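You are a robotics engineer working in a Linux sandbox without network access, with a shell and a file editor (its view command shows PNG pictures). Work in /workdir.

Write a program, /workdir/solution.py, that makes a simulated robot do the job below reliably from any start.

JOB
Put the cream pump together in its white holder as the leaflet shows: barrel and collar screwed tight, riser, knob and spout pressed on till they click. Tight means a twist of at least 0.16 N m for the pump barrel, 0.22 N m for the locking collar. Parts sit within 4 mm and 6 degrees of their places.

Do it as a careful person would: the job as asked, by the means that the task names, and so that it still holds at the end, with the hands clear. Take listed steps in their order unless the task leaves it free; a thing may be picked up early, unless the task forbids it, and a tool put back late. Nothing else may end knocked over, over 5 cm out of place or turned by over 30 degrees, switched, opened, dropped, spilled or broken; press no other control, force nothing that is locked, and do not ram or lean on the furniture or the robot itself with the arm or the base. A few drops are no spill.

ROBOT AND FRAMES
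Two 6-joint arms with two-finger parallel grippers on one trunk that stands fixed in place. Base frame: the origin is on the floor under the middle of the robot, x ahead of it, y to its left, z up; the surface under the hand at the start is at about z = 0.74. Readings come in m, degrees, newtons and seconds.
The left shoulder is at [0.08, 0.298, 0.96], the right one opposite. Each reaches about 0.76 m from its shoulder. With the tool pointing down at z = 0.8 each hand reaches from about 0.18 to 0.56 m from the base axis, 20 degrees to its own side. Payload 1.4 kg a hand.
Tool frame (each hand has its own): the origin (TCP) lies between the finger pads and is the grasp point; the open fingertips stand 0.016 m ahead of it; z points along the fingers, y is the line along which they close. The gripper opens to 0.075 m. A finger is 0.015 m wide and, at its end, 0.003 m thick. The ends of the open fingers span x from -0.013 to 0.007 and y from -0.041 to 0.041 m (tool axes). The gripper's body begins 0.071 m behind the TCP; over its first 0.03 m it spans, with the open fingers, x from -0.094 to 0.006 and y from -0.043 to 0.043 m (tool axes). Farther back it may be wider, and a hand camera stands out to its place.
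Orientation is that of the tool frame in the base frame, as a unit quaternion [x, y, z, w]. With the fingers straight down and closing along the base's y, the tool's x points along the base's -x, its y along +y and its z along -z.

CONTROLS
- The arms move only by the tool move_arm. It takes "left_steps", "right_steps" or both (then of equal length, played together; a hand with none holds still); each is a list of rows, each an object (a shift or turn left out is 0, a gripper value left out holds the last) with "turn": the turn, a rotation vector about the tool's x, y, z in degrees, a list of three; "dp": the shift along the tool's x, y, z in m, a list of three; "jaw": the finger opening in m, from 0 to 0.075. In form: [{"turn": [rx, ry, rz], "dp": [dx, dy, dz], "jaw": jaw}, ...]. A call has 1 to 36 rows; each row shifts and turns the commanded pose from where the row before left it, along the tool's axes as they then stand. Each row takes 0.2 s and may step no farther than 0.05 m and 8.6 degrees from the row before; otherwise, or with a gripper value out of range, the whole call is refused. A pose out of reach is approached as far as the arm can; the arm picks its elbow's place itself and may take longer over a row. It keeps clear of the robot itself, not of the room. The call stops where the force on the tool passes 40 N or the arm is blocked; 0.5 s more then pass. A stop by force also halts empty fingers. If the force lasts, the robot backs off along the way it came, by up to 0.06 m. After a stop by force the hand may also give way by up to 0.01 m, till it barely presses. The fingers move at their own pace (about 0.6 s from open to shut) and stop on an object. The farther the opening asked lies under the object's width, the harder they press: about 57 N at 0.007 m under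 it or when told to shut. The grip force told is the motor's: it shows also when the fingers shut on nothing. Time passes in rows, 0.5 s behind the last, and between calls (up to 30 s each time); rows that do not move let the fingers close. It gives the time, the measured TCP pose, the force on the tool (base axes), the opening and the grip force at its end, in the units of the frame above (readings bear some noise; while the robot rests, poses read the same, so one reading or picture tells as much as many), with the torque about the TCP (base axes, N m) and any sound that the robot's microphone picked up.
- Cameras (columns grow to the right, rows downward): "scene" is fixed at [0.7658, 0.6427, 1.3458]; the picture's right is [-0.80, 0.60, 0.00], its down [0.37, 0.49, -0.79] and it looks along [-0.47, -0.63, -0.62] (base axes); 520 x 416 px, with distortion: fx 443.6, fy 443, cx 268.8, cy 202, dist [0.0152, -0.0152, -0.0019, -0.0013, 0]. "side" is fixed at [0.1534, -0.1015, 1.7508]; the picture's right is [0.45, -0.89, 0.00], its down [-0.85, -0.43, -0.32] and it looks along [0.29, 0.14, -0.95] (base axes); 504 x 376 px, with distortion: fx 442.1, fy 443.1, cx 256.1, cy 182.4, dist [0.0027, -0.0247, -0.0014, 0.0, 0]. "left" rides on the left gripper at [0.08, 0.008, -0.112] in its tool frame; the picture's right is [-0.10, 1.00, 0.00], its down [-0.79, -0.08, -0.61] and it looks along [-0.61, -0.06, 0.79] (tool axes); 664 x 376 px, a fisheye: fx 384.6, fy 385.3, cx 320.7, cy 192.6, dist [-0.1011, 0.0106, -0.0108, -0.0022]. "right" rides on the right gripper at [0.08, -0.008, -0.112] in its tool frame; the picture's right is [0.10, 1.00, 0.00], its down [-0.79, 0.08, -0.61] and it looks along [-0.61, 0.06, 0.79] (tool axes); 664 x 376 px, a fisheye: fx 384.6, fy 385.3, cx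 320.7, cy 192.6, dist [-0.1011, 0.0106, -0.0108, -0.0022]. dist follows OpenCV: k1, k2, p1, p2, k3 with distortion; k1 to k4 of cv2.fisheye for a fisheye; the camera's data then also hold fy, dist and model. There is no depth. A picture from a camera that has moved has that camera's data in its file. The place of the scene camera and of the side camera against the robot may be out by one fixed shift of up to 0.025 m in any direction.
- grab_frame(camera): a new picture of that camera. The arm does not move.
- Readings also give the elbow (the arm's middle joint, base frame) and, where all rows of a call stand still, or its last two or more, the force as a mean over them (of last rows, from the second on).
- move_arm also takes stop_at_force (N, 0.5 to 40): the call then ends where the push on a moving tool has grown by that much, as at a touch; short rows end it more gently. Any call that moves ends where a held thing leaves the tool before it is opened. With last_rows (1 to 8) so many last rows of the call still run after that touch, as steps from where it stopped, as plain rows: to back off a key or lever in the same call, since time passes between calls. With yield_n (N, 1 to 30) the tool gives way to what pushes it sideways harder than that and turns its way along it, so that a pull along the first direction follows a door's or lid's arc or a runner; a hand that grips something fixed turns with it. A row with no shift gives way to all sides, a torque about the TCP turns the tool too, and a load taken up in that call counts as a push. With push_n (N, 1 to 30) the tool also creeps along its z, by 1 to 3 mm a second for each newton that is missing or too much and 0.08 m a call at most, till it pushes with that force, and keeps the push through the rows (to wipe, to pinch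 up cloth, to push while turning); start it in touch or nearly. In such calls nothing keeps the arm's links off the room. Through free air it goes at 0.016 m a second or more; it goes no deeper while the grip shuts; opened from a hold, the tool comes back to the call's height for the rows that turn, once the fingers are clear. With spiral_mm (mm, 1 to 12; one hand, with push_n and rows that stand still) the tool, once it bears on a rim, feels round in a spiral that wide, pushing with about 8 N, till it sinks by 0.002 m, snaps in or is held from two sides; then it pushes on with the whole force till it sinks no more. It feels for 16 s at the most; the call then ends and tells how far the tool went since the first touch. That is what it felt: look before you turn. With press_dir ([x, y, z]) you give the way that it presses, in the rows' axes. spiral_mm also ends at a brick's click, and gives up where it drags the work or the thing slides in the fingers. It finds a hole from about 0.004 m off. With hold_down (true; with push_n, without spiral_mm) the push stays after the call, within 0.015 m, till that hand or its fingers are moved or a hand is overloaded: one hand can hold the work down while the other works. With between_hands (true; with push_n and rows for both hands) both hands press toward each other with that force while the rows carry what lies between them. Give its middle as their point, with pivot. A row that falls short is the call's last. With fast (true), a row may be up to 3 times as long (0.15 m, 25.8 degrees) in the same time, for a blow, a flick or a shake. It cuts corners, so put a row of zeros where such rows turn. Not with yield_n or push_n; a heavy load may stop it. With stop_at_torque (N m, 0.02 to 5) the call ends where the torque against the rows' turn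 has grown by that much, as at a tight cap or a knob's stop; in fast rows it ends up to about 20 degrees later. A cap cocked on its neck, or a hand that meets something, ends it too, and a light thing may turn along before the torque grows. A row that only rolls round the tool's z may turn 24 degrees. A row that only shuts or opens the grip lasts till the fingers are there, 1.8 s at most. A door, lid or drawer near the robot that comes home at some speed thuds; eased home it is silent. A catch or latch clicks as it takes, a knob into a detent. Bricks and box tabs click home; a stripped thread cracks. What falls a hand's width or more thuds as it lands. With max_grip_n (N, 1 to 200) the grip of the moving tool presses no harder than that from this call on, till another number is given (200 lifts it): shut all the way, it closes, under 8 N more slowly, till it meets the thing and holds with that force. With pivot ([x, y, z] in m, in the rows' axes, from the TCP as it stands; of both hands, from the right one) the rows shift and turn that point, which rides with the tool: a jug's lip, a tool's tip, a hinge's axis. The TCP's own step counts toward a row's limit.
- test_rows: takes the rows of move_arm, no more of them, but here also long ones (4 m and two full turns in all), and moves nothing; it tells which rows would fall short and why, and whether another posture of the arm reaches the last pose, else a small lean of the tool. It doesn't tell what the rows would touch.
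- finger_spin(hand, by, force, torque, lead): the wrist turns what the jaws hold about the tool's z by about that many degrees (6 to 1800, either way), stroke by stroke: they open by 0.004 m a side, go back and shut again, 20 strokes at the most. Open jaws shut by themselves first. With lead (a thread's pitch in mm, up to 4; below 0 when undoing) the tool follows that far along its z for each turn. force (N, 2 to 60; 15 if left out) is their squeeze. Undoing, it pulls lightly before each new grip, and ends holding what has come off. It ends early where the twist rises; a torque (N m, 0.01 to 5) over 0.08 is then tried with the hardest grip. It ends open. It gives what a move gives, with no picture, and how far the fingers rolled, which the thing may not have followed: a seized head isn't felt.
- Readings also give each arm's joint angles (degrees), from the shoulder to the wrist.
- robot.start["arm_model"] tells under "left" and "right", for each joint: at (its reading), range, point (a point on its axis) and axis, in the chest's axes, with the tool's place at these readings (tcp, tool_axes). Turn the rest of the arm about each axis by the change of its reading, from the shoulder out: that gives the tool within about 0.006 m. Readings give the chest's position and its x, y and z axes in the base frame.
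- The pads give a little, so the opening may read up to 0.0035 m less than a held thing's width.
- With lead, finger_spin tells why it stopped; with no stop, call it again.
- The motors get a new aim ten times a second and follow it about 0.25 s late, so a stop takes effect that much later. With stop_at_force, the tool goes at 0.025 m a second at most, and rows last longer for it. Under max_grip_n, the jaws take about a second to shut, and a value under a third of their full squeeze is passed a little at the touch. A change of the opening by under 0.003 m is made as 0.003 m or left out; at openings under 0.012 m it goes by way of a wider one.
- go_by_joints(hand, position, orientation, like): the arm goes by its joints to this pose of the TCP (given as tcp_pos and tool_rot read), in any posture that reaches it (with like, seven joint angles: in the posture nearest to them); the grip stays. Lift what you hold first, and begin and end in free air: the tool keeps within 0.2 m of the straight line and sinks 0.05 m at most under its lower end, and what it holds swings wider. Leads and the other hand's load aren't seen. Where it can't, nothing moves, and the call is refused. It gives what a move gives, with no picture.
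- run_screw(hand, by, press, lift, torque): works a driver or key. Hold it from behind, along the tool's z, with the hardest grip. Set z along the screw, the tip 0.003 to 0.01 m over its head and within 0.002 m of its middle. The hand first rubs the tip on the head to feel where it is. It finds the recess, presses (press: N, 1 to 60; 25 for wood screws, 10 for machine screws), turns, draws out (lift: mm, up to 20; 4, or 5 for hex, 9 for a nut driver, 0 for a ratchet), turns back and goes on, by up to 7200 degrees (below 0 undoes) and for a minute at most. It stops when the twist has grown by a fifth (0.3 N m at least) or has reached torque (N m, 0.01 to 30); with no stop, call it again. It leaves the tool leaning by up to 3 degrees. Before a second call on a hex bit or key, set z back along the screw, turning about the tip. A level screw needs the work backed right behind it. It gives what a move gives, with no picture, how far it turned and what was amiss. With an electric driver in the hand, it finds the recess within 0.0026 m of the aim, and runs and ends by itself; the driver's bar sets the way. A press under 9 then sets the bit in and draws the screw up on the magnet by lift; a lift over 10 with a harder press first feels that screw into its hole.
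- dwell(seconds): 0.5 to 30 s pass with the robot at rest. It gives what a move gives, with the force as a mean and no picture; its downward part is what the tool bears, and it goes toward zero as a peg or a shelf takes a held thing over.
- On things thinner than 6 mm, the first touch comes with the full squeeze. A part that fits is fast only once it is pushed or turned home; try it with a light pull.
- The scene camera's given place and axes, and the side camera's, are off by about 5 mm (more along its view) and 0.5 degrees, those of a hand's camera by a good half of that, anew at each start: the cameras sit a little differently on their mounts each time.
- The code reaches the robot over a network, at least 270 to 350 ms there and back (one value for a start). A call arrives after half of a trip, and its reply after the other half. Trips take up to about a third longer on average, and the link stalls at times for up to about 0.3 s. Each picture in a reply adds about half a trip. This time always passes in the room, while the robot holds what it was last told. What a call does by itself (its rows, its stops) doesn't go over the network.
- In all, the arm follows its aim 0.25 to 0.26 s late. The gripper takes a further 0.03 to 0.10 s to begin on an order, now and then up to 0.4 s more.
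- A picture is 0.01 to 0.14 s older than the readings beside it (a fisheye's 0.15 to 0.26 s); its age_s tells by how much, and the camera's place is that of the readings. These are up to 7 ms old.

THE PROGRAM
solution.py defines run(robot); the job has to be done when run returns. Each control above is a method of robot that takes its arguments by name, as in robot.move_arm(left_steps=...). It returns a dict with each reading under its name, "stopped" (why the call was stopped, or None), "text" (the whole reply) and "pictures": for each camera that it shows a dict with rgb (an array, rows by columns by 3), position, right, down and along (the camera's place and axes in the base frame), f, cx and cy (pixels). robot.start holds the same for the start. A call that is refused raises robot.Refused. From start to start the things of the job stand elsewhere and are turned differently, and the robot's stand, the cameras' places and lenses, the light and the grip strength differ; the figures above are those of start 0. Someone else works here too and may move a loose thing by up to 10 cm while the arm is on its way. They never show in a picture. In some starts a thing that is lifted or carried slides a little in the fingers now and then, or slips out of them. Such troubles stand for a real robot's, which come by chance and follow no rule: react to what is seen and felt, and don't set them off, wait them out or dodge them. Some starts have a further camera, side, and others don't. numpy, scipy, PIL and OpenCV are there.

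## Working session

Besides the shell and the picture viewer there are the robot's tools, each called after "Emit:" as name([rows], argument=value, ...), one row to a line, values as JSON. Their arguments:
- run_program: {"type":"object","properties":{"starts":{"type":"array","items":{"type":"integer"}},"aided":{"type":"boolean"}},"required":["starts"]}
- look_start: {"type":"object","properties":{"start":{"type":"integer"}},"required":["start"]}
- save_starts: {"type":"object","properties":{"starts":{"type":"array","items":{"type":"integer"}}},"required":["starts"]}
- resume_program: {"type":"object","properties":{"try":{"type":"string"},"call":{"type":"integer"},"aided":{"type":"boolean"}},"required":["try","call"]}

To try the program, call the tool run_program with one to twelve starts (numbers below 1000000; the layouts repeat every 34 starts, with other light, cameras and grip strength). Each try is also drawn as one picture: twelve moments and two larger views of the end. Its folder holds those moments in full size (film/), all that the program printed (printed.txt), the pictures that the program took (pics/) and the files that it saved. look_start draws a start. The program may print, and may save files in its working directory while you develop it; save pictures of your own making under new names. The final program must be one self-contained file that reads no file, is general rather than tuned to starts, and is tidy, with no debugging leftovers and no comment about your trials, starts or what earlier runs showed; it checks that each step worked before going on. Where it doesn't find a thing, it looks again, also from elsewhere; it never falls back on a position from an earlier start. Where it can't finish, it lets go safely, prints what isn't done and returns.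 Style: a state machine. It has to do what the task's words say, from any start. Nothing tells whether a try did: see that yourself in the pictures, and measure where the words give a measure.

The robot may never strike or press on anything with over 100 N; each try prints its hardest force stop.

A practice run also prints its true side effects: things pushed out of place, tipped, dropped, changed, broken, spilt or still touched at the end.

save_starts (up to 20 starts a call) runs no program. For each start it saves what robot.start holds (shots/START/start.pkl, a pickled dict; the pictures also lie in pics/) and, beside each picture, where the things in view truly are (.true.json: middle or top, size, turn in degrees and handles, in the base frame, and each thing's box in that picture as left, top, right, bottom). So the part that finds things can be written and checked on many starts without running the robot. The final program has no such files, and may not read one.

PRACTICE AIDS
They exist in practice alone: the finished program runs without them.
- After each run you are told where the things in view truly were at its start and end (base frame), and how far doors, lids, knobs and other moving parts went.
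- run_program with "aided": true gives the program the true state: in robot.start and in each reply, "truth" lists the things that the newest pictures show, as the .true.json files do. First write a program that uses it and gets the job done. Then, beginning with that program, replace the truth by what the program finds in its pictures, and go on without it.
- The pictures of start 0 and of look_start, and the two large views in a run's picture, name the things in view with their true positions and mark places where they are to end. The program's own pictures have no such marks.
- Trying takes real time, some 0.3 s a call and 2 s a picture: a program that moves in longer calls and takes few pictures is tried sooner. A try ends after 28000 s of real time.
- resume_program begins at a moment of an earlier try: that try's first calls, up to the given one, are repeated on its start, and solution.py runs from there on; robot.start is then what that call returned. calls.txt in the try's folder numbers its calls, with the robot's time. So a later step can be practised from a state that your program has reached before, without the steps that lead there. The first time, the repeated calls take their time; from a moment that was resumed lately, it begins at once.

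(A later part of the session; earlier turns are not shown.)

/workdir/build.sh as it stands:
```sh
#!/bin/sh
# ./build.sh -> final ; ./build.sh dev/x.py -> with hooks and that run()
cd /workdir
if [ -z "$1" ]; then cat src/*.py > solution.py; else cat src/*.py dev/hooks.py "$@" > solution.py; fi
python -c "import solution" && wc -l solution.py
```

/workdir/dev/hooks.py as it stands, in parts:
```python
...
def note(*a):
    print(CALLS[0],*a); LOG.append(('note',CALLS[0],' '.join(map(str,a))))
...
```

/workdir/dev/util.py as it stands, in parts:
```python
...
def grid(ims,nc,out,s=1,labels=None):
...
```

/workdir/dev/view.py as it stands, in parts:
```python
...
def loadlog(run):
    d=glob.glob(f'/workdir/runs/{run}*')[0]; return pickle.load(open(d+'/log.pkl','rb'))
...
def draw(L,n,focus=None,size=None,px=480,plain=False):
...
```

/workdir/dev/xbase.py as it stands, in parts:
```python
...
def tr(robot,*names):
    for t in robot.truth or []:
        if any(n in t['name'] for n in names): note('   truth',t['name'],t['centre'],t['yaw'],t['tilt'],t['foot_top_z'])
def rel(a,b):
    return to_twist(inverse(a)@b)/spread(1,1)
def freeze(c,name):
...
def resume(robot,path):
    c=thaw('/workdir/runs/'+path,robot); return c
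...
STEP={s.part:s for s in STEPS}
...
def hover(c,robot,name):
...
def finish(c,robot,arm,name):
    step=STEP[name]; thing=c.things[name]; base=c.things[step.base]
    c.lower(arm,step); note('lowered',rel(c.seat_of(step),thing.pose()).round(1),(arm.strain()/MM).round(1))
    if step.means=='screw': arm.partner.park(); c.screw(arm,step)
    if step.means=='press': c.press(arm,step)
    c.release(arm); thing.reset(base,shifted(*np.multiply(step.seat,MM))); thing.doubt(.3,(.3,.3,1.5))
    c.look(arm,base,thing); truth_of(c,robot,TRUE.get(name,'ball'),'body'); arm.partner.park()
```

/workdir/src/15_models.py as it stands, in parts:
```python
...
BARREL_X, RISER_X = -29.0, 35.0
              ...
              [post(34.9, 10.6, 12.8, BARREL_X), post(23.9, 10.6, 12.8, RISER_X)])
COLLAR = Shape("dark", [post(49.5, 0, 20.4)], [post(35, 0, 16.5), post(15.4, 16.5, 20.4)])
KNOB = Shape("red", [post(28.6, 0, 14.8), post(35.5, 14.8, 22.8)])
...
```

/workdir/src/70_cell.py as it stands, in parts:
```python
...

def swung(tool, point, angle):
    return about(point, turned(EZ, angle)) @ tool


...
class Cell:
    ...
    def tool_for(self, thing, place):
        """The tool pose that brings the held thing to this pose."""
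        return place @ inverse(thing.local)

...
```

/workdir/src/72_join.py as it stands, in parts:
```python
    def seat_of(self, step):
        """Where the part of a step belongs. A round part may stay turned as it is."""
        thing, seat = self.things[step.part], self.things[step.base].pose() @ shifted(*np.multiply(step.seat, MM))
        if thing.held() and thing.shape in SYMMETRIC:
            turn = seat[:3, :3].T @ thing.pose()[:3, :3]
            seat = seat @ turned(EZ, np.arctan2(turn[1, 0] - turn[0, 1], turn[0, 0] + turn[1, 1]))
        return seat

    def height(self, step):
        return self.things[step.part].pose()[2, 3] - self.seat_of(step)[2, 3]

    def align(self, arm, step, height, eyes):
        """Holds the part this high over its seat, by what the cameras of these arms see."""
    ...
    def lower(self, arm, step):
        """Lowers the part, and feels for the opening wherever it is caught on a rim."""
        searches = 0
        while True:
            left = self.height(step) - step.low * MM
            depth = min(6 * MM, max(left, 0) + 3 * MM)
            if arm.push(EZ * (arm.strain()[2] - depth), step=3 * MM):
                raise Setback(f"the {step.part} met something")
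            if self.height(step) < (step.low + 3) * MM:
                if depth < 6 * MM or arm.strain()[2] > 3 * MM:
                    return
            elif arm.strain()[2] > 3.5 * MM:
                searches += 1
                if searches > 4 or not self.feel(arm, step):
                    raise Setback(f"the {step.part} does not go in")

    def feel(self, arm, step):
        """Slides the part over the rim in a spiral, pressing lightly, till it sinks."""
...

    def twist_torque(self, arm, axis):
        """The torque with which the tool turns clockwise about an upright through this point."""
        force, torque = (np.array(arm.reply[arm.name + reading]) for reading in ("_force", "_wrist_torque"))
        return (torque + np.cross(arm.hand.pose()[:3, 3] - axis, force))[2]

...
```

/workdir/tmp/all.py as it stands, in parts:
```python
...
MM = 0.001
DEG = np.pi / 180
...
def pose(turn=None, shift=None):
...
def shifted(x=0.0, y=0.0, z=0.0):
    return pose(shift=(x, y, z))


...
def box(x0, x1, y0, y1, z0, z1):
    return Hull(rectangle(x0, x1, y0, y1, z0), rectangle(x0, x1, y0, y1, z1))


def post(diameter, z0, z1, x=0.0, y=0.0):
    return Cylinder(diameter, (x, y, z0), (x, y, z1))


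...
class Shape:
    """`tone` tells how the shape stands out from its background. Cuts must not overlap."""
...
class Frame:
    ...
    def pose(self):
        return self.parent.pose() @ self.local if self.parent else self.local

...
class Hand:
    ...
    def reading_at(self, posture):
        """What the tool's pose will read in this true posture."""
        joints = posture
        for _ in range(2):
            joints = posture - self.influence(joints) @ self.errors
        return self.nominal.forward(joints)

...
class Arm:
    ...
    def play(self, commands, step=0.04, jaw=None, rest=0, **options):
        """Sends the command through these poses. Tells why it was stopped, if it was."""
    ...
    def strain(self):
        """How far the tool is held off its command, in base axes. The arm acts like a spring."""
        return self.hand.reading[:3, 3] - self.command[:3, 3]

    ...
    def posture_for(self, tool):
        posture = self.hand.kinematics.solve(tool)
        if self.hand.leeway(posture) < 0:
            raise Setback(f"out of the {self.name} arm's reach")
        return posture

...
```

View /workdir/tmp/a.png

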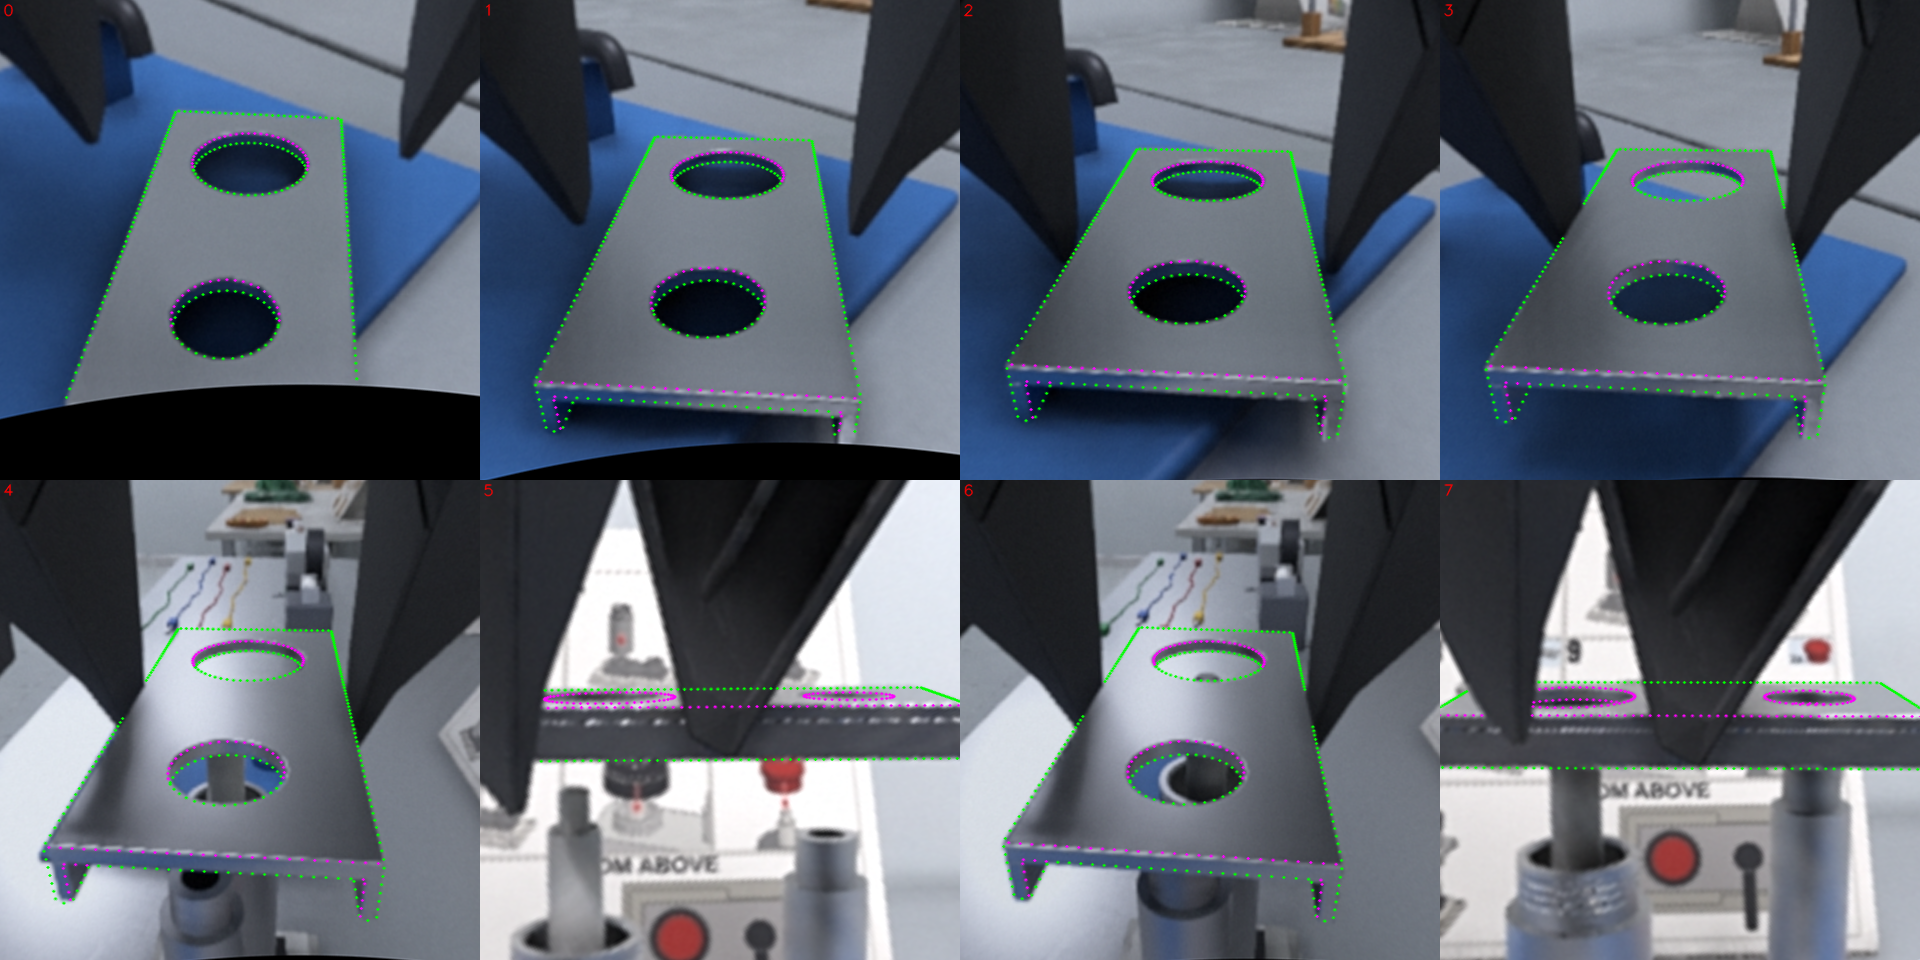

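```bash
cd /workdir && python - <<'E'
import re
p='src/15_models.py'; s=open(p).read()
a=s.index('COVER = '); b=s.index('COLLAR = ')
s=s[:a]+'''COVER = Shape("plain", [box(-59.3, 60.7, -28.1, 28.1, 9.5, 12.9), box(-59.3, 60.7, -28.1, -25.3, 0, 9.5),
                        box(-59.3, 60.7, 25.3, 28.1, 0, 9.5)],
              [post(34.9, 9.5, 12.9, BARREL_X), post(23.9, 9.5, 12.9, RISER_X)])
'''+s[b:]
open(p,'w').write(s)
E
cd dev && python - <<'E'
from view import *
L=loadlog('027')
for e in L:
    if e[0]=='call' and e[1] in (14,15,29,30) :
        print(e[1],[(t['name'][:10],t['centre'],t['yaw'],t['tilt']) for t in e[4].get('truth',[]) if t['name'] in ('valve body','pump barrel','riser tube','cover plate','pump plunger')])
for e in L:
    if e[0]=='fit' and e[1] in (29,30): print(e[1],e[3],'%.2f %.0f'%(e[6],e[7]),'fit',(e[8]@e[5])[:3,3]*1e3,(e[8]@e[5])[:2,2]/DEG,'post',(e[8]@e[11])[:3,3]*1e3,(e[8]@e[11])[:2,2]/DEG)
E
```

```text
14 [('valve body', [0.488, 0.001, 0.768], -90.0, 0), ('pump plung', [0.487, 0.03, 0.87], -10.0, 0), ('cover plat', [0.496, -0.004, 0.924], -90.0, 0), ('pump barre', [0.488, 0.03, 0.819], -141.0, 0), ('riser tube', [0.488, -0.034, 0.835], -76.0, 0)]
15 [('valve body', [0.488, 0.001, 0.768], -90.0, 0), ('pump plung', [0.487, 0.03, 0.87], -10.0, 0), ('cover plat', [0.496, -0.004, 0.924], -90.0, 0), ('pump barre', [0.488, 0.03, 0.819], -141.0, 0), ('riser tube', [0.488, -0.034, 0.835], -76.0, 0)]
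29 [('valve body', [0.488, 0.001, 0.768], -90.0, 0), ('pump plung', [0.487, 0.03, 0.87], -10.0, 0), ('cover plat', [0.489, 0.001, 0.907], -90.0, 0), ('pump barre', [0.488, 0.03, 0.819], -141.0, 0), ('riser tube', [0.488, -0.034, 0.835], -76.0, 0)]
30 [('valve body', [0.488, 0.001, 0.768], -90.0, 0), ('pump plung', [0.487, 0.03, 0.87], -10.0, 0), ('cover plat', [0.489, 0.001, 0.907], -90.0, 0), ('pump barre', [0.488, 0.03, 0.819], -141.0, 0), ('riser tube', [0.488, -0.034, 0.835], -76.0, 0)]
29 holder 0.28 14 fit [488.302   1.246 747.597] [ 0.032 -0.152] post [488.261   1.025 747.588] [-0.008 -0.014]
29 left board 0.20 17 fit [448.516 246.161 748.426] [ 0.111 -0.088] post [448.534 245.977 747.955] [ 0.011 -0.007]
29 barrel 0.64 23 fit [488.215  30.073 769.122] [0.219 0.163] post [488.214  29.779 769.215] [0.134 0.251]
29 riser 0.51 27 fit [487.872 -34.007 775.566] [-0.11  -0.082] post [487.874 -34.187 775.662] [-0.044 -0.05 ]
29 spring 0.00 0 fit [488.272  30.028 781.175] [0.178 0.14 ] post [488.242  29.831 781.214] [0.134 0.251]
29 plunger 0.46 11 fit [488.169  30.417 833.123] [-0.042  0.115] post [488.081  30.106 833.358] [-0.001  0.274]
29 body 0.54 3 fit [488.041   1.054 748.445] [ 0.169 -0.067] post [488.009   0.792 748.594] [0.083 0.02 ]
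29 cover 0.46 202 fit [488.768   1.095 901.866] [ 0.206 -0.318] post [488.813   1.461 901.79 ] [ 0.191 -0.104]
30 left board 0.66 92 fit [448.849 246.541 747.525] [ 0.109 -0.134] post [448.536 245.983 747.955] [ 0.012 -0.007]
30 barrel 0.58 62 fit [488.106  29.909 769.338] [0.235 0.228] post [488.21   29.776 769.226] [0.131 0.249]
30 riser 0.70 32 fit [488.725 -34.166 775.413] [ 0.076 -0.265] post [487.869 -34.196 775.678] [-0.048 -0.057]
30 spring 0.00 0 fit [488.522  30.01  781.153] [0.182 0.264] post [488.238  29.828 781.226] [0.131 0.249]
30 plunger 0.68 12 fit [488.594  30.368 833.228] [0.051 0.304] post [488.066  30.112 833.359] [-0.005  0.273]
30 collar 0.68 10 fit [601.207   8.038 740.379] [0.289 0.03 ] post [600.628   7.749 740.681] [0.187 0.01 ]
30 body 0.79 4 fit [488.231   0.97  748.597] [0.125 0.033] post [488.007   0.79  748.602] [0.08  0.018]
30 cover 0.70 96 fit [488.28    1.919 901.949] [0.122 0.087] post [488.761   1.686 901.817] [ 0.157 -0.084]
```

```bash
cd /workdir/dev && cat moves.py && python moves.py 027 16 40 && python moves.py 026 30 92 | tail -50
```

```text
"moves.py RUN a b: commanded vs achieved moves"
from view import *
L=loadlog(sys.argv[1]); a,b=int(sys.argv[2]),int(sys.argv[3]); last={}
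for e in L:
    if e[0]!='call' or e[2]=='grab_frame': continue
    r=e[4]
    for n in ('left','right'):
        T=pose(Rotation.from_quat(r[n+'_tool_rot']).as_matrix(),r[n+'_tcp_pos'])
        if a<=e[1]<=b and n+'_steps' in e[3] and n in last:
            C=last[n]
            for row in e[3][n+'_steps']: C=C@from_twist(np.r_[np.array(row['turn'])*DEG,row['dp']])
            rv=lambda X: (last[n][:3,:3]@to_twist(inverse(last[n])@X)[:3]/DEG).round(1)
            print(e[1],n[0],len(e[3][n+'_steps']),'cmd',((C-last[n])[:3,3]*1e3).round(1),rv(C),'got',((T-last[n])[:3,3]*1e3).round(1),rv(T),'F',r[n+'_force'],'t',r['time_s'])
        last[n]=T
16 r 2 cmd [ -6.1   6.  -16.4] [0.4 0.3 0.5] got [ -7.8   5.6 -19.1] [0.  0.5 0.6] F [9.9, 3.5, 1.9] t 679.1
17 r 1 cmd [ 0.6 -0.1  1.3] [ 0.2 -0.1 -0. ] got [ 1.1 -0.5  0.8] [ 0.2 -0.1 -0.1] F [-0.5, -0.3, -2.8] t 680.1
18 r 1 cmd [-0.1  0.3  0.8] [0.1 0.  0.1] got [0.6 0.8 4. ] [ 0.4 -0.2  0.2] F [-9.5, -4.9, -4.1] t 681.1
19 r 1 cmd [-0.4 -0.1 -1.6] [-0.1  0.1 -0.1] got [-2.2 -1.1 -3.7] [-0.4  0.6  0.1] F [12.2, 5.8, 0.5] t 682.2
20 r 1 cmd [0.9 0.5 0.6] [ 0.1 -0.2 -0.1] got [1.4 0.2 0.8] [ 0.1 -0.3 -0.1] F [7.8, 4.8, 1.0] t 683.2
23 r 1 cmd [ 1.2 -1.1  0.7] [ 0.1 -0.2 -0.2] got [ 1.9 -0.4  1.8] [ 0.2 -0.4 -0.2] F [9.7, 5.4, 0.2] t 686.0
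24 r 1 cmd [-0.4 -0.3 -0.6] [-0.1  0.1 -0. ] got [-0.8 -0.1 -0.9] [-0.2  0.2  0. ] F [5.4, 2.8, 0.3] t 687.0
27 r 1 cmd [ 0.2 -0.7 -0.1] [-0.   0.  -0.1] got [-0.9 -0.8 -1.4] [-0.1  0.1 -0.1] F [7.7, 4.5, 0.1] t 689.5
28 r 1 cmd [ 0.7 -0.   0.8] [ 0. -0. -0.] got [ 0.8 -0.2  0.3] [ 0.1 -0.1 -0. ] F [-0.2, 0.6, -2.5] t 690.5
31 r 1 cmd [ 0.4 -0.1  0.5] [-0.   0.  -0.1] got [1.6 0.2 3.3] [ 0.2 -0.3 -0. ] F [-5.5, -1.9, -2.8] t 693.0
32 r 1 cmd [-0.6 -0.2 -1.4] [-0.1  0.2 -0. ] got [-1.1 -1.7 -1.2] [-0.1  0.5 -0. ] F [6.8, 2.5, 1.5] t 694.1
33 r 1 cmd [ 0.   0.8 -0.7] [-0.  -0.1 -0. ] got [-0.2  1.7 -0.5] [-0.  -0.2  0.1] F [-6.6, -3.9, -3.3] t 695.1
34 r 2 cmd [ 0.   0.  -5.7] [0. 0. 0.] got [-1.1  0.1 -8.2] [-0.1  0.3 -0.1] F [5.8, 3.5, -0.4] t 696.3
35 r 3 cmd [-0.  -0.  -8.2] [0. 0. 0.] got [ 1.1  0.3 -6.6] [ 0.1 -0.1  0.1] F [4.0, 1.6, 0.4] t 697.8
36 r 3 cmd [-0.  -0.  -6.6] [0. 0. 0.] got [-0.8 -0.9 -8. ] [-0.2  0.2 -0.1] F [6.7, 3.7, 0.9] t 699.2
37 r 3 cmd [-0.1 -0.  -8. ] [0. 0. 0.] got [ 0.6  1.1 -5.3] [ 0.2 -0.2  0.1] F [0.9, -0.7, 1.1] t 700.6
38 r 2 cmd [-0.  -0.  -5.3] [0. 0. 0.] got [-0.1  0.  -0.7] [ 0.3 -0.3 -0.3] F [6.4, 1.5, 8.1] t 701.9
39 r 6 cmd [-0.6  1.2  2.1] [0. 0. 0.] got [-0.2  1.1  0. ] [ 0.   0.2 -0. ] F [5.8, 1.4, 7.1] t 703.9
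40 r 6 cmd [ 1.6 -3.1 -0. ] [0. 0. 0.] got [ 1.3 -2.4  0.3] [-0.  -0.1 -0.3] F [-8.2, -4.0, -0.1] t 705.9
30 l 1 cmd [-2.1  0.8 -4.6] [0.5 0.6 0. ] got [-1.9  1.  -4.6] [ 0.5  0.8 -0. ] F [-0.6, 0.4, 0.4] t 563.0
33 l 1 cmd [ 0.8 -0.5  5.3] [-0.8 -1.1  0. ] got [0.2 0.5 0.4] [-0.4 -0.5  0.2] F [8.1, -6.3, 1.3] t 565.7
34 l 1 cmd [ 0.2 -0.6  2.7] [-0.3 -0.3 -0.1] got [ 0.2 -0.9  2.7] [-0.2 -0.3 -0.2] F [1.5, -0.2, -1.0] t 566.7
35 l 1 cmd [ 0.1 -0.   1.1] [-0.1 -0.1  0. ] got [ 0.8 -1.4  2.2] [-0.3 -0.2 -0.1] F [-1.2, 1.4, -2.5] t 567.7
36 l 1 cmd [-0.4  0.8 -0.3] [ 0.  -0.   0.1] got [0.2 0.3 0.3] [0. 0. 0.] F [3.3, -1.8, -0.4] t 568.8
37 l 1 cmd [-0.5  0.6 -0.4] [ 0.  -0.   0.1] got [-1.1  0.3  0.1] [ 0.1 -0.1  0. ] F [5.4, -4.2, 1.3] t 569.8
38 l 2 cmd [ 0.   0.  -5.7] [0. 0. 0.] got [-0.9  1.  -5.3] [ 0.   0.2 -0. ] F [4.0, -2.4, 1.6] t 571.0
39 l 2 cmd [-0.   0.  -5.3] [0. 0. 0.] got [ 0.2 -0.2 -5. ] [-0.1 -0.2  0.1] F [2.9, -1.0, 1.3] t 572.3
40 l 2 cmd [ 0. -0. -5.] [0. 0. 0.] got [-0.2  0.1 -5. ] [ 0.   0.1 -0.1] F [1.4, -0.6, 1.9] t 573.5
41 l 2 cmd [-0.  0. -5.] [0. 0. 0.] got [-0.2 -0.3 -3.4] [-0.1 -0.1 -0. ] F [1.0, 0.1, 1.6] t 574.8
42 l 2 cmd [ 0.  -0.  -3.4] [0. 0. 0.] got [ 0.   0.2 -4. ] [-0.  -0.1  0. ] F [0.9, 0.0, 2.1] t 576.0
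43 l 2 cmd [ 0. -0. -4.] [0. 0. 0.] got [ 0.6 -0.4 -4.2] [ 0.   0.1 -0. ] F [-0.6, 1.1, 1.9] t 577.2
44 l 2 cmd [ 0.  -0.  -4.2] [0. 0. 0.] got [-0.3 -0.3 -3.2] [-0.  -0.1  0. ] F [-0.5, 0.2, 2.3] t 578.5
45 l 1 cmd [ 0.  -0.  -2.2] [0. 0. 0.] got [-0.2  1.  -3.5] [-0.   0.   0.1] F [1.1, -2.0, 1.6] t 579.5
46 l 1 cmd [-1.1  0.8  1.5] [-0.1 -0.1  0.1] got [-0.2  0.5 -0.2] [-0.3 -0.3 -0.1] F [5.8, -4.6, -0.1] t 580.5
47 l 1 cmd [0. 0. 0.] [0. 0. 0.] got [-0.3 -0.4  0.6] [-0. -0. -0.] F [3.8, -3.2, -1.5] t 581.8
48 l 4 cmd [-0.7  1.2 40.4] [-0.3 -0.4 -0.1] got [-0.6  1.2 37.1] [-0.2 -0.4  0.1] F [1.1, -0.6, -2.3] t 583.4
51 r 15 cmd [-127.6 -261.2  141.7] [-54.4 -26.7   4.4] got [-126.4 -263.   141.9] [-53.8 -26.6   3.9] F [2.0, 0.4, 1.0] t 588.7
52 l 8 cmd [137.2  98.5 -77.5] [ 3.3 -0.3 -8.7] got [135.4 100.4 -70.6] [ 3.2 -0.6 -8.3] F [-9.1, 2.9, -1.1] t 592.2
54 l 4 cmd [  1.8  -1.2 -53.5] [-0.5 -0.2 -0.4] got [  1.2  -4.1 -54.3] [-0.4  0.3 -0.5] F [5.5, -1.6, -0.1] t 594.6
55 l 1 cmd [ 0.1  1.7 -0.5] [-0.  -0.1  0. ] got [ 0.1  1.6 -1.1] [ 0.1 -0.   0.1] F [2.3, -2.2, 0.1] t 595.6
57 l 1 cmd [  0.2   1.  -12.9] [-0.1 -0.6 -0.2] got [  0.7   0.4 -13.2] [-0.2 -0.5 -0.5] F [4.0, -0.6, 1.7] t 597.3
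59 l 1 cmd [0.3 1.8 0.3] [ 0.1 -0.4  0.2] got [-0.1  1.  -3.2] [ 0.  -0.1  0.3] F [5.4, -1.4, -1.5] t 599.0
60 l 1 cmd [0.2 0.8 2.2] [ 0.1 -0.2  0. ] got [0.7 1.1 1.3] [-0.1 -0.2 -0. ] F [6.9, -2.6, -1.6] t 600.1
61 l 1 cmd [-0.2  0.1  1.4] [ 0.1 -0.1  0. ] got [-1.5  0.1  1. ] [0. 0. 0.] F [8.0, -2.7, -0.9] t 601.1
62 l 1 cmd [0. 0. 0.] [0. 0. 0.] got [0.2 0.3 0.4] [-0.  -0.1  0. ] F [8.1, -3.0, 0.0] t 602.4
63 l 3 cmd [-0.1  0.6 27.9] [-0.1 -0.  -0. ] got [ 1.3  0.8 27.8] [ 0.  -0.4  0.1] F [7.3, -2.6, -2.4] t 603.8
65 l 14 cmd [-131.9 -101.2  120.3] [  1.    1.  -21.8] got [-133.7 -100.   120.7] [  1.5   1.3 -21.6] F [5.9, -3.2, 1.7] t 608.4
66 r 11 cmd [ 122.   266.7 -121.8] [38.8  3.4 -1.6] got [ 118.   261.5 -124.6] [38.1  3.6 -1.4] F [-0.7, 0.7, 2.8] t 612.1
69 l 2 cmd [ -2.7  -2.  -15.2] [-0.7 -0.3  0. ] got [ -2.2  -0.8 -15. ] [-0.8 -0.3 -0.1] F [6.8, -5.2, 0.9] t 615.0
70 l 1 cmd [-0.1 -0.8 -0.1] [0.  0.1 0.1] got [-0.8 -0.6 -0.5] [ 0.1 -0.1 -0.1] F [7.0, -3.9, 1.3] t 616.0
71 l 1 cmd [ 0.4 -0.5  0.2] [-0.1  0.1  0.1] got [ 0.7 -1.4  1.6] [-0.2 -0.2 -0.1] F [4.6, -2.6, 1.4] t 617.1
72 l 1 cmd [-0.   0.3 -0.8] [0.  0.2 0.2] got [0.5 0.2 0. ] [-0.1  0.2  0.3] F [-5.9, 3.8, -2.4] t 618.1
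73 l 1 cmd [-0.3  0.2 -0.8] [ 0.1  0.1 -0. ] got [-0.9 -0.2 -1.6] [ 0.   0.1 -0. ] F [-6.0, 3.7, -2.3] t 619.1
76 l 1 cmd [ 0.3  0.  -0.3] [ 0.1  0.  -0.1] got [1.5 0.2 1. ] [ 0.  -0.2  0.1] F [-5.5, 3.7, -2.0] t 621.8
77 l 1 cmd [-0.6  0.  -0.7] [ 0.1  0.2 -0.1] got [-0.7 -0.7 -1.5] [ 0.2  0.3 -0.1] F [-6.9, 4.6, -2.5] t 622.9
78 l 1 cmd [-0.2  0.4  0.2] [ 0. -0. -0.] got [ 0.  -0.1  0.1] [-0.  -0.   0.1] F [-5.0, 3.5, -1.5] t 623.9
79 l 1 cmd [-0.2  0.5  0.2] [ 0. -0. -0.] got [ 0.1  0.8 -0.3] [0. 0. 0.] F [1.7, -1.1, 0.0] t 624.9
80 l 3 cmd [-0.  -0.  -6.2] [0. 0. 0.] got [-0.6  0.7 -5.8] [0.1 0.1 0. ] F [1.8, -1.0, 2.0] t 626.4
81 l 2 cmd [-0.   0.  -5.8] [0. 0. 0.] got [ 0.  -0.1 -4.2] [0. 0. 0.] F [1.3, -0.8, 2.1] t 627.6
82 l 2 cmd [-0.   0.  -4.2] [0. 0. 0.] got [-0.2 -0.2 -4.2] [-0.1  0.  -0.1] F [4.3, -1.8, 1.9] t 629.0
83 l 2 cmd [-0.   0.  -4.2] [0. 0. 0.] got [-0.3 -0.1 -4.4] [-0.  -0.1  0. ] F [1.1, -0.6, 1.8] t 630.3
84 l 2 cmd [-0.   0.  -4.4] [0. 0. 0.] got [-0.4 -0.6 -3.9] [ 0.1 -0.   0.1] F [0.1, 0.5, 1.9] t 631.5
85 l 2 cmd [ 0.   0.  -3.9] [0. 0. 0.] got [ 0.1  0.2 -4.9] [-0.  -0.1  0. ] F [1.9, -0.6, 2.2] t 632.8
86 l 2 cmd [ 0.   0.  -4.9] [0. 0. 0.] got [ 0.2  0.3 -3.9] [0. 0. 0.] F [-3.7, 2.9, 0.0] t 634.0
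87 l 2 cmd [ 0.   0.  -3.9] [0. 0. 0.] got [ 0.7  0.7 -3.5] [-0.1  0.1 -0. ] F [-0.5, -0.1, 2.2] t 635.2
88 l 2 cmd [-0.  -0.  -3.2] [0. 0. 0.] got [-0.3  0.1 -4.4] [ 0.  -0.1  0.1] F [2.9, -1.7, 1.8] t 636.5
89 l 1 cmd [0. 0. 0.] [0. 0. 0.] got [ 0.1  0.5 -0.9] [-0.1 -0.  -0.3] F [4.2, -2.8, 2.4] t 637.5
90 l 4 cmd [-0.2  2.1 40.4] [-0.  -0.1 -0.1] got [-0.8  1.9 36.8] [0.1 0.1 0. ] F [0.8, -1.0, -2.2] t 639.1
```

```bash
cd /workdir && python - <<'E'
p='src/72_join.py'; s=open(p).read()
s=s.replace('''                if searches > 4 or not self.feel(arm, step):''','''                if searches > 4 or not (self.feel if step.base == "holder" else self.peck)(arm, step):''')
s=s.replace('''    def twist_torque(''','''    def peck(self, arm, step):
        """Sets the part down on the rim here and there till it sinks. Sliding would rock the pump."""
        thing = self.things[step.part]
        rim = self.height(step)
        for count, spot in enumerate(SUNFLOWER):
            over = arm.hand.reading_at(arm.posture_for(self.tool_for(thing, self.seat_of(step) @ shifted(*spot, rim))))
            if arm.play([shifted(z=rise * MM) @ over for rise in (2.5, 2.5, 0, -2, -3.5)]):
                return False
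            self.note(f"    peck {count} {spot / MM} {rel(self.seat_of(step), thing.pose()).round(1)} {(arm.strain() / MM).round(1)}")
            if self.height(step) < rim - 1.8 * MM:
                return True
        return False

    def twist_torque(''')
open(p,'w').write(s)
p='src/70_cell.py'; s=open(p).read()
s=s.replace('''

def swung(''','''SUNFLOWER = np.array([(np.cos(2.4 * count), np.sin(2.4 * count)) for count in range(40)]) * np.arange(40)[:, None] ** 0.5 * 0.45 * MM


def swung(''',1)
open(p,'w').write(s)
E
cat > dev/x4.py <<'E'
def experiment(robot):
    c=resume(robot,'027_start0/snap_cover_hover.pkl'); T=c.things
    arm=c.arms[1]; step=STEP['cover']
    c.align(arm,step,(step.clear+4)*MM,[arm,arm.partner]); tr(robot,'cover')
    finish(c,robot,arm,'cover'); freeze(c,'cover')
    for n in ('collar','knob','spout'):
        arm=hover(c,robot,n); freeze(c,n+'_hover')
        finish(c,robot,arm,n); freeze(c,n)
E
./build.sh dev/xbase.py dev/x4.py; sed -n '446,450p' runs/027_start0/calls.txt | cut -c1-150
```

```text
1691 solution.py
446 693.0 s move_arm
447 694.1 s move_arm
448 695.1 s move_arm
449 696.3 s move_arm
450 697.8 s move_arm
```

Emit:
resume_program(try="027_start0", call=448, aided=true)

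```text
start 0: the program ran to its end; ended at 1059 s after 249 calls; force stops 0; side effects: pump knob is still touched; picture: runs/028_start0/film.png
truly, at the start (base frame, m): valve body middle [0.329, 0.316, 0.767], turned -8.0 degrees; valve ball middle [0.53, 0.302, 0.755], turned 159.0 degrees; valve ball middle [0.406, 0.387, 0.747], turned 130.0 degrees; return spring middle [0.296, 0.065, 0.767], turned -22.0 degrees; pump plunger middle [0.62, 0.127, 0.777], turned 12.0 degrees; cover plate middle [0.347, -0.291, 0.754], turned 133.0 degrees; pump barrel middle [0.465, 0.327, 0.798], turned -75.0 degrees; riser tube middle [0.452, -0.24, 0.808], turned -81.0 degrees; locking collar middle [0.6, 0.008, 0.75], turned -3.0 degrees; pump knob middle [0.596, -0.149, 0.752], turned 122.0 degrees; pump spout middle [0.465, -0.313, 0.779], turned -81.0 degrees; drying board middle [0.448, 0.245, 0.752], turned -90.0 degrees; drying board middle [0.403, -0.248, 0.76], turned -81.0 degrees; red plug middle [0.384, 0.558, 0.747], turned -90.0 degrees; green plug middle [0.3, 0.558, 0.747], turned -90.0 degrees; yellow price ticket middle [0.45, -0.729, 0.77], turned -90.0 degrees
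truly, at the end (base frame, m): valve body middle [0.49, 0.002, 0.772], turned -90.0 degrees; pump plunger middle [0.501, 0.035, 0.873], turned -9.0 degrees; cover plate middle [0.498, 0.003, 0.854], turned -88.0 degrees; pump barrel middle [0.495, 0.033, 0.821], turned -140.0 degrees; riser tube middle [0.497, -0.031, 0.839], turned -76.0 degrees; locking collar middle [0.5, 0.034, 0.869], turned 27.0 degrees; pump knob middle [0.504, 0.037, 0.913], turned 148.0 degrees; pump spout middle [0.465, -0.313, 0.779], turned -81.0 degrees; drying board middle [0.448, 0.245, 0.752], turned -90.0 degrees; leaflet middle [0.77, 0.115, 0.873], turned -86.0 degrees; drying board middle [0.403, -0.248, 0.76], turned -81.0 degrees; red plug middle [0.384, 0.558, 0.747], turned -90.0 degrees
.3]
84 turned 80 h 8.7 T -0.02 strain [-0.21 -2.04  5.41]
100 turned 240 h 7.8 T 0.17 strain [-0.5  -0.67  3.04]
114 turned 400 h 7.4 T 0.13 strain [-1.1  -1.26  4.17]
128 turned 560 h 4.6 T 0.10 strain [-0.19 -0.54  5.  ]
143 turned 720 h 1.2 T 0.12 strain [-0.29 -1.82  4.14]
159 turned 880 h -0.8 T 0.15 strain [-0.89 -2.11  2.67]
169     976 T 0.23
173     986 T 0.24
175     991 T 0.24
176     994 T 0.22
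177     996 T 0.23
178     999 T 0.24
179     1001 T 0.27
180     1004 T 0.38
181     1006 T 0.24
182     1009 T 0.31
183     1011 T 0.24
184     1014 T 0.26
185     1016 T 0.32
186     1018 T 0.26
187     1021 T 0.30
188     1023 T 0.29
189     1026 T 0.34
190     1028 T 0.32
191     1031 T 0.31
192     1033 T 0.41
193     1036 T 0.37
194     1038 T 0.31
195     1041 T 0.30
196     1043 T 0.25
196 turned 1043 h -0.7 T 0.25 strain [-0.25 -2.91  4.84]
207     1101 T 0.71
211     l ['0.00/0', '0.67/53'] [-0.15 -0.01 88.66]
212    truth valve body [0.488, 0.001, 0.768] -90.0 0 [0.748, 0.789]
212    truth locking collar [0.488, 0.03, 0.867] 27.0 0 [0.857, 0.877]
212 SNAP collar
212 knob cost 2.0 right tilt 40 [ 0.   0.  18.5] [37. 33. 81. 27. -5. -6.]
226     r ['0.50/30', '0.35/49'] [-0.07  1.12 94.69]
227     l ['0.59/20', '0.35/23'] [-0.12  1.15 94.71]
233     r ['0.64/29', '0.32/49'] [-1.76  1.84 80.97]
234     l ['0.55/20', '0.42/20'] [-0.98  0.91 82.45]
239    truth pump knob [0.49, 0.031, 0.923] 149.0 1 [0.911, 0.936]
239 SNAP knob_hover
242 lowered [ 0.  -0.1 -0.   2.1 -0.3  1.8] [0.5 2.  2.6]
243   press h 1.5 strain [1.56 1.87 5.4 ] F [1.7, 1.0, 9.0]
244   press h 1.2 strain [3.86 2.87 8.3 ] F [-0.1, 0.0, 11.5]
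245   press h 0.8 strain [ 5.66  3.07 11.  ] F [-0.8, -1.7, 11.3]
246   press h 0.3 strain [ 6.36  3.37 13.5 ] F [-0.6, -1.5, 13.6]
247   press h -0.3 strain [ 6.96  3.87 16.  ] F [-3.6, -3.7, 13.7]
248   press h -0.9 strain [ 8.36  5.07 18.5 ] F [-3.9, -5.0, 19.3]
249   press h -0.8 strain [10.86  7.17 21.7 ] F [-4.4, -5.1, 19.5]
249 Traceback (most recent call last):
  File "solution.py", line 1627, in run
    try: experiment(robot)
         ~~~~~~~~~~^^^^^^^
  File "solution.py", line 1691, in experiment
    finish(c,robot,arm,n); freeze(c,n)
    ~~~~~~^^^^^^^^^^^^^^^
  File "solution.py", line 1681, in finish
    if step.means=='press': c.press(arm,step)
                            ~~~~~~~^^^^^^^^^^
  File "solution.py", line 1534, in press
    raise Setback(f"the {step.part} does not click")
<run_path>.Setback: the knob does not click
```

```bash
cd /workdir && head -48 runs/028_start0/printed.txt | cut -c1-160; ls runs/028_start0/film | head -20
```

```text
1     r ['0.50/2', '0.58/202'] [ -0.52   1.58 154.81]
2     l ['0.79/4', '0.70/92'] [ -0.03   1.64 155.27]
8     r ['0.57/3', '0.59/202'] [  0.23   0.87 153.15]
9     l ['0.79/4', '0.71/95'] [  0.57   0.88 153.33]
12     r ['0.55/2', '0.59/202'] [ -0.77   1.21 154.36]
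13     l ['0.78/4', '0.71/93'] [ -0.67   1.24 154.68]
16     r ['0.50/3', '0.60/201'] [ -0.55   0.9  153.67]
17     l ['0.78/4', '0.71/93'] [ -0.57   0.89 153.69]
18    truth cover plate [0.489, 0.001, 0.907] -90.0 0 [0.9, 0.914]
28 lowered [-0.2  0.3 -0.1 -0.2 -0.3  1.4] [-0.7 -0.1  4.4]
32     r ['0.00/0', '0.33/55'] [-0.  0. 95.]
33    truth valve body [0.488, 0.001, 0.768] -90.0 0 [0.748, 0.789]
33    truth cover plate [0.489, 0.001, 0.849] -90.0 11 [0.831, 0.867]
34 SNAP cover
34 collar cost 3.0 left tilt 40 [ 0.  0. 12.] [-33.  27. 100.  14.  -1.  -3.]
51     l ['0.44/14', '0.83/50'] [ -2.75   6.8  168.34]
52     r ['0.34/44', '0.78/27'] [ -2.6    7.22 167.94]
58     l ['0.64/43', '0.83/50'] [  0.89  -0.47 144.75]
59     r ['0.35/43', '0.69/24'] [  0.82  -0.5  144.81]
65     l ['0.61/44', '0.81/50'] [  0.23   0.23 143.2 ]
66     r ['0.34/43', '0.68/24'] [  0.25   0.3  143.14]
66    truth locking collar [0.488, 0.03, 0.921] 38.0 1 [0.911, 0.931]
66 SNAP collar_hover
78 lowered [-0.2  0.  -0.  -0.2 -1.8  9.3] [0.8 0.4 3.3]
84 turned 80 h 8.7 T -0.02 strain [-0.21 -2.04  5.41]
100 turned 240 h 7.8 T 0.17 strain [-0.5  -0.67  3.04]
114 turned 400 h 7.4 T 0.13 strain [-1.1  -1.26  4.17]
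128 turned 560 h 4.6 T 0.10 strain [-0.19 -0.54  5.  ]
143 turned 720 h 1.2 T 0.12 strain [-0.29 -1.82  4.14]
159 turned 880 h -0.8 T 0.15 strain [-0.89 -2.11  2.67]
169     976 T 0.23
173     986 T 0.24
175     991 T 0.24
176     994 T 0.22
177     996 T 0.23
178     999 T 0.24
179     1001 T 0.27
180     1004 T 0.38
181     1006 T 0.24
182     1009 T 0.31
183     1011 T 0.24
184     1014 T 0.26
185     1016 T 0.32
186     1018 T 0.26
187     1021 T 0.30
188     1023 T 0.29
189     1026 T 0.34
190     1028 T 0.32
00_640s.png
01_676s.png
02_713s.png
03_729s.png
04_769s.png
05_810s.png
06_900s.png
07_949s.png
08_999s.png
09_1005s.png
10_1058s.png
11_1059s.png
```

```bash
cd /workdir/dev && python view.py 028 233p,233,234p,234,211p,211 knob 0.12; python - <<'E'
from view import *
L=loadlog('028')
print([(e[1],e[2][0],e[3]) for e in L if e[0]=='fit' and e[3] in('collar','knob','cover') and e[1]>205][:60])
E
```

```text
[(211, 'l', 'cover'), (211, 'l', 'knob'), (211, 'l', 'collar'), (214, 'r', 'knob'), (216, 'r', 'knob'), (216, 'r', 'knob'), (218, 'r', 'knob'), (218, 'r', 'knob'), (222, 'r', 'knob'), (226, 'r', 'cover'), (226, 'r', 'collar'), (226, 'r', 'knob'), (227, 'l', 'cover'), (227, 'l', 'collar'), (227, 'l', 'knob'), (233, 'r', 'cover'), (233, 'r', 'collar'), (233, 'r', 'knob'), (234, 'l', 'cover'), (234, 'l', 'collar'), (234, 'l', 'knob')]
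```

```bash
cd /workdir/dev && python - <<'E'
from view import *
L=loadlog('028')
R=[draw(L,32,'cover',0.18,plain=True),draw(L,66,'collar',0.18,plain=True),draw(L,211,'collar',0.14,plain=True),draw(L,227,'knob',0.14,plain=True),draw(L,233,'knob',0.08,plain=True),draw(L,233,'knob',0.08),draw(L,234,'knob',0.1,plain=True),draw(L,234,'knob',0.1)]
grid([r[0] for r in R],4,'/workdir/tmp/a.png',1,[r[1] for r in R])
E
```

```text
(no output)
```

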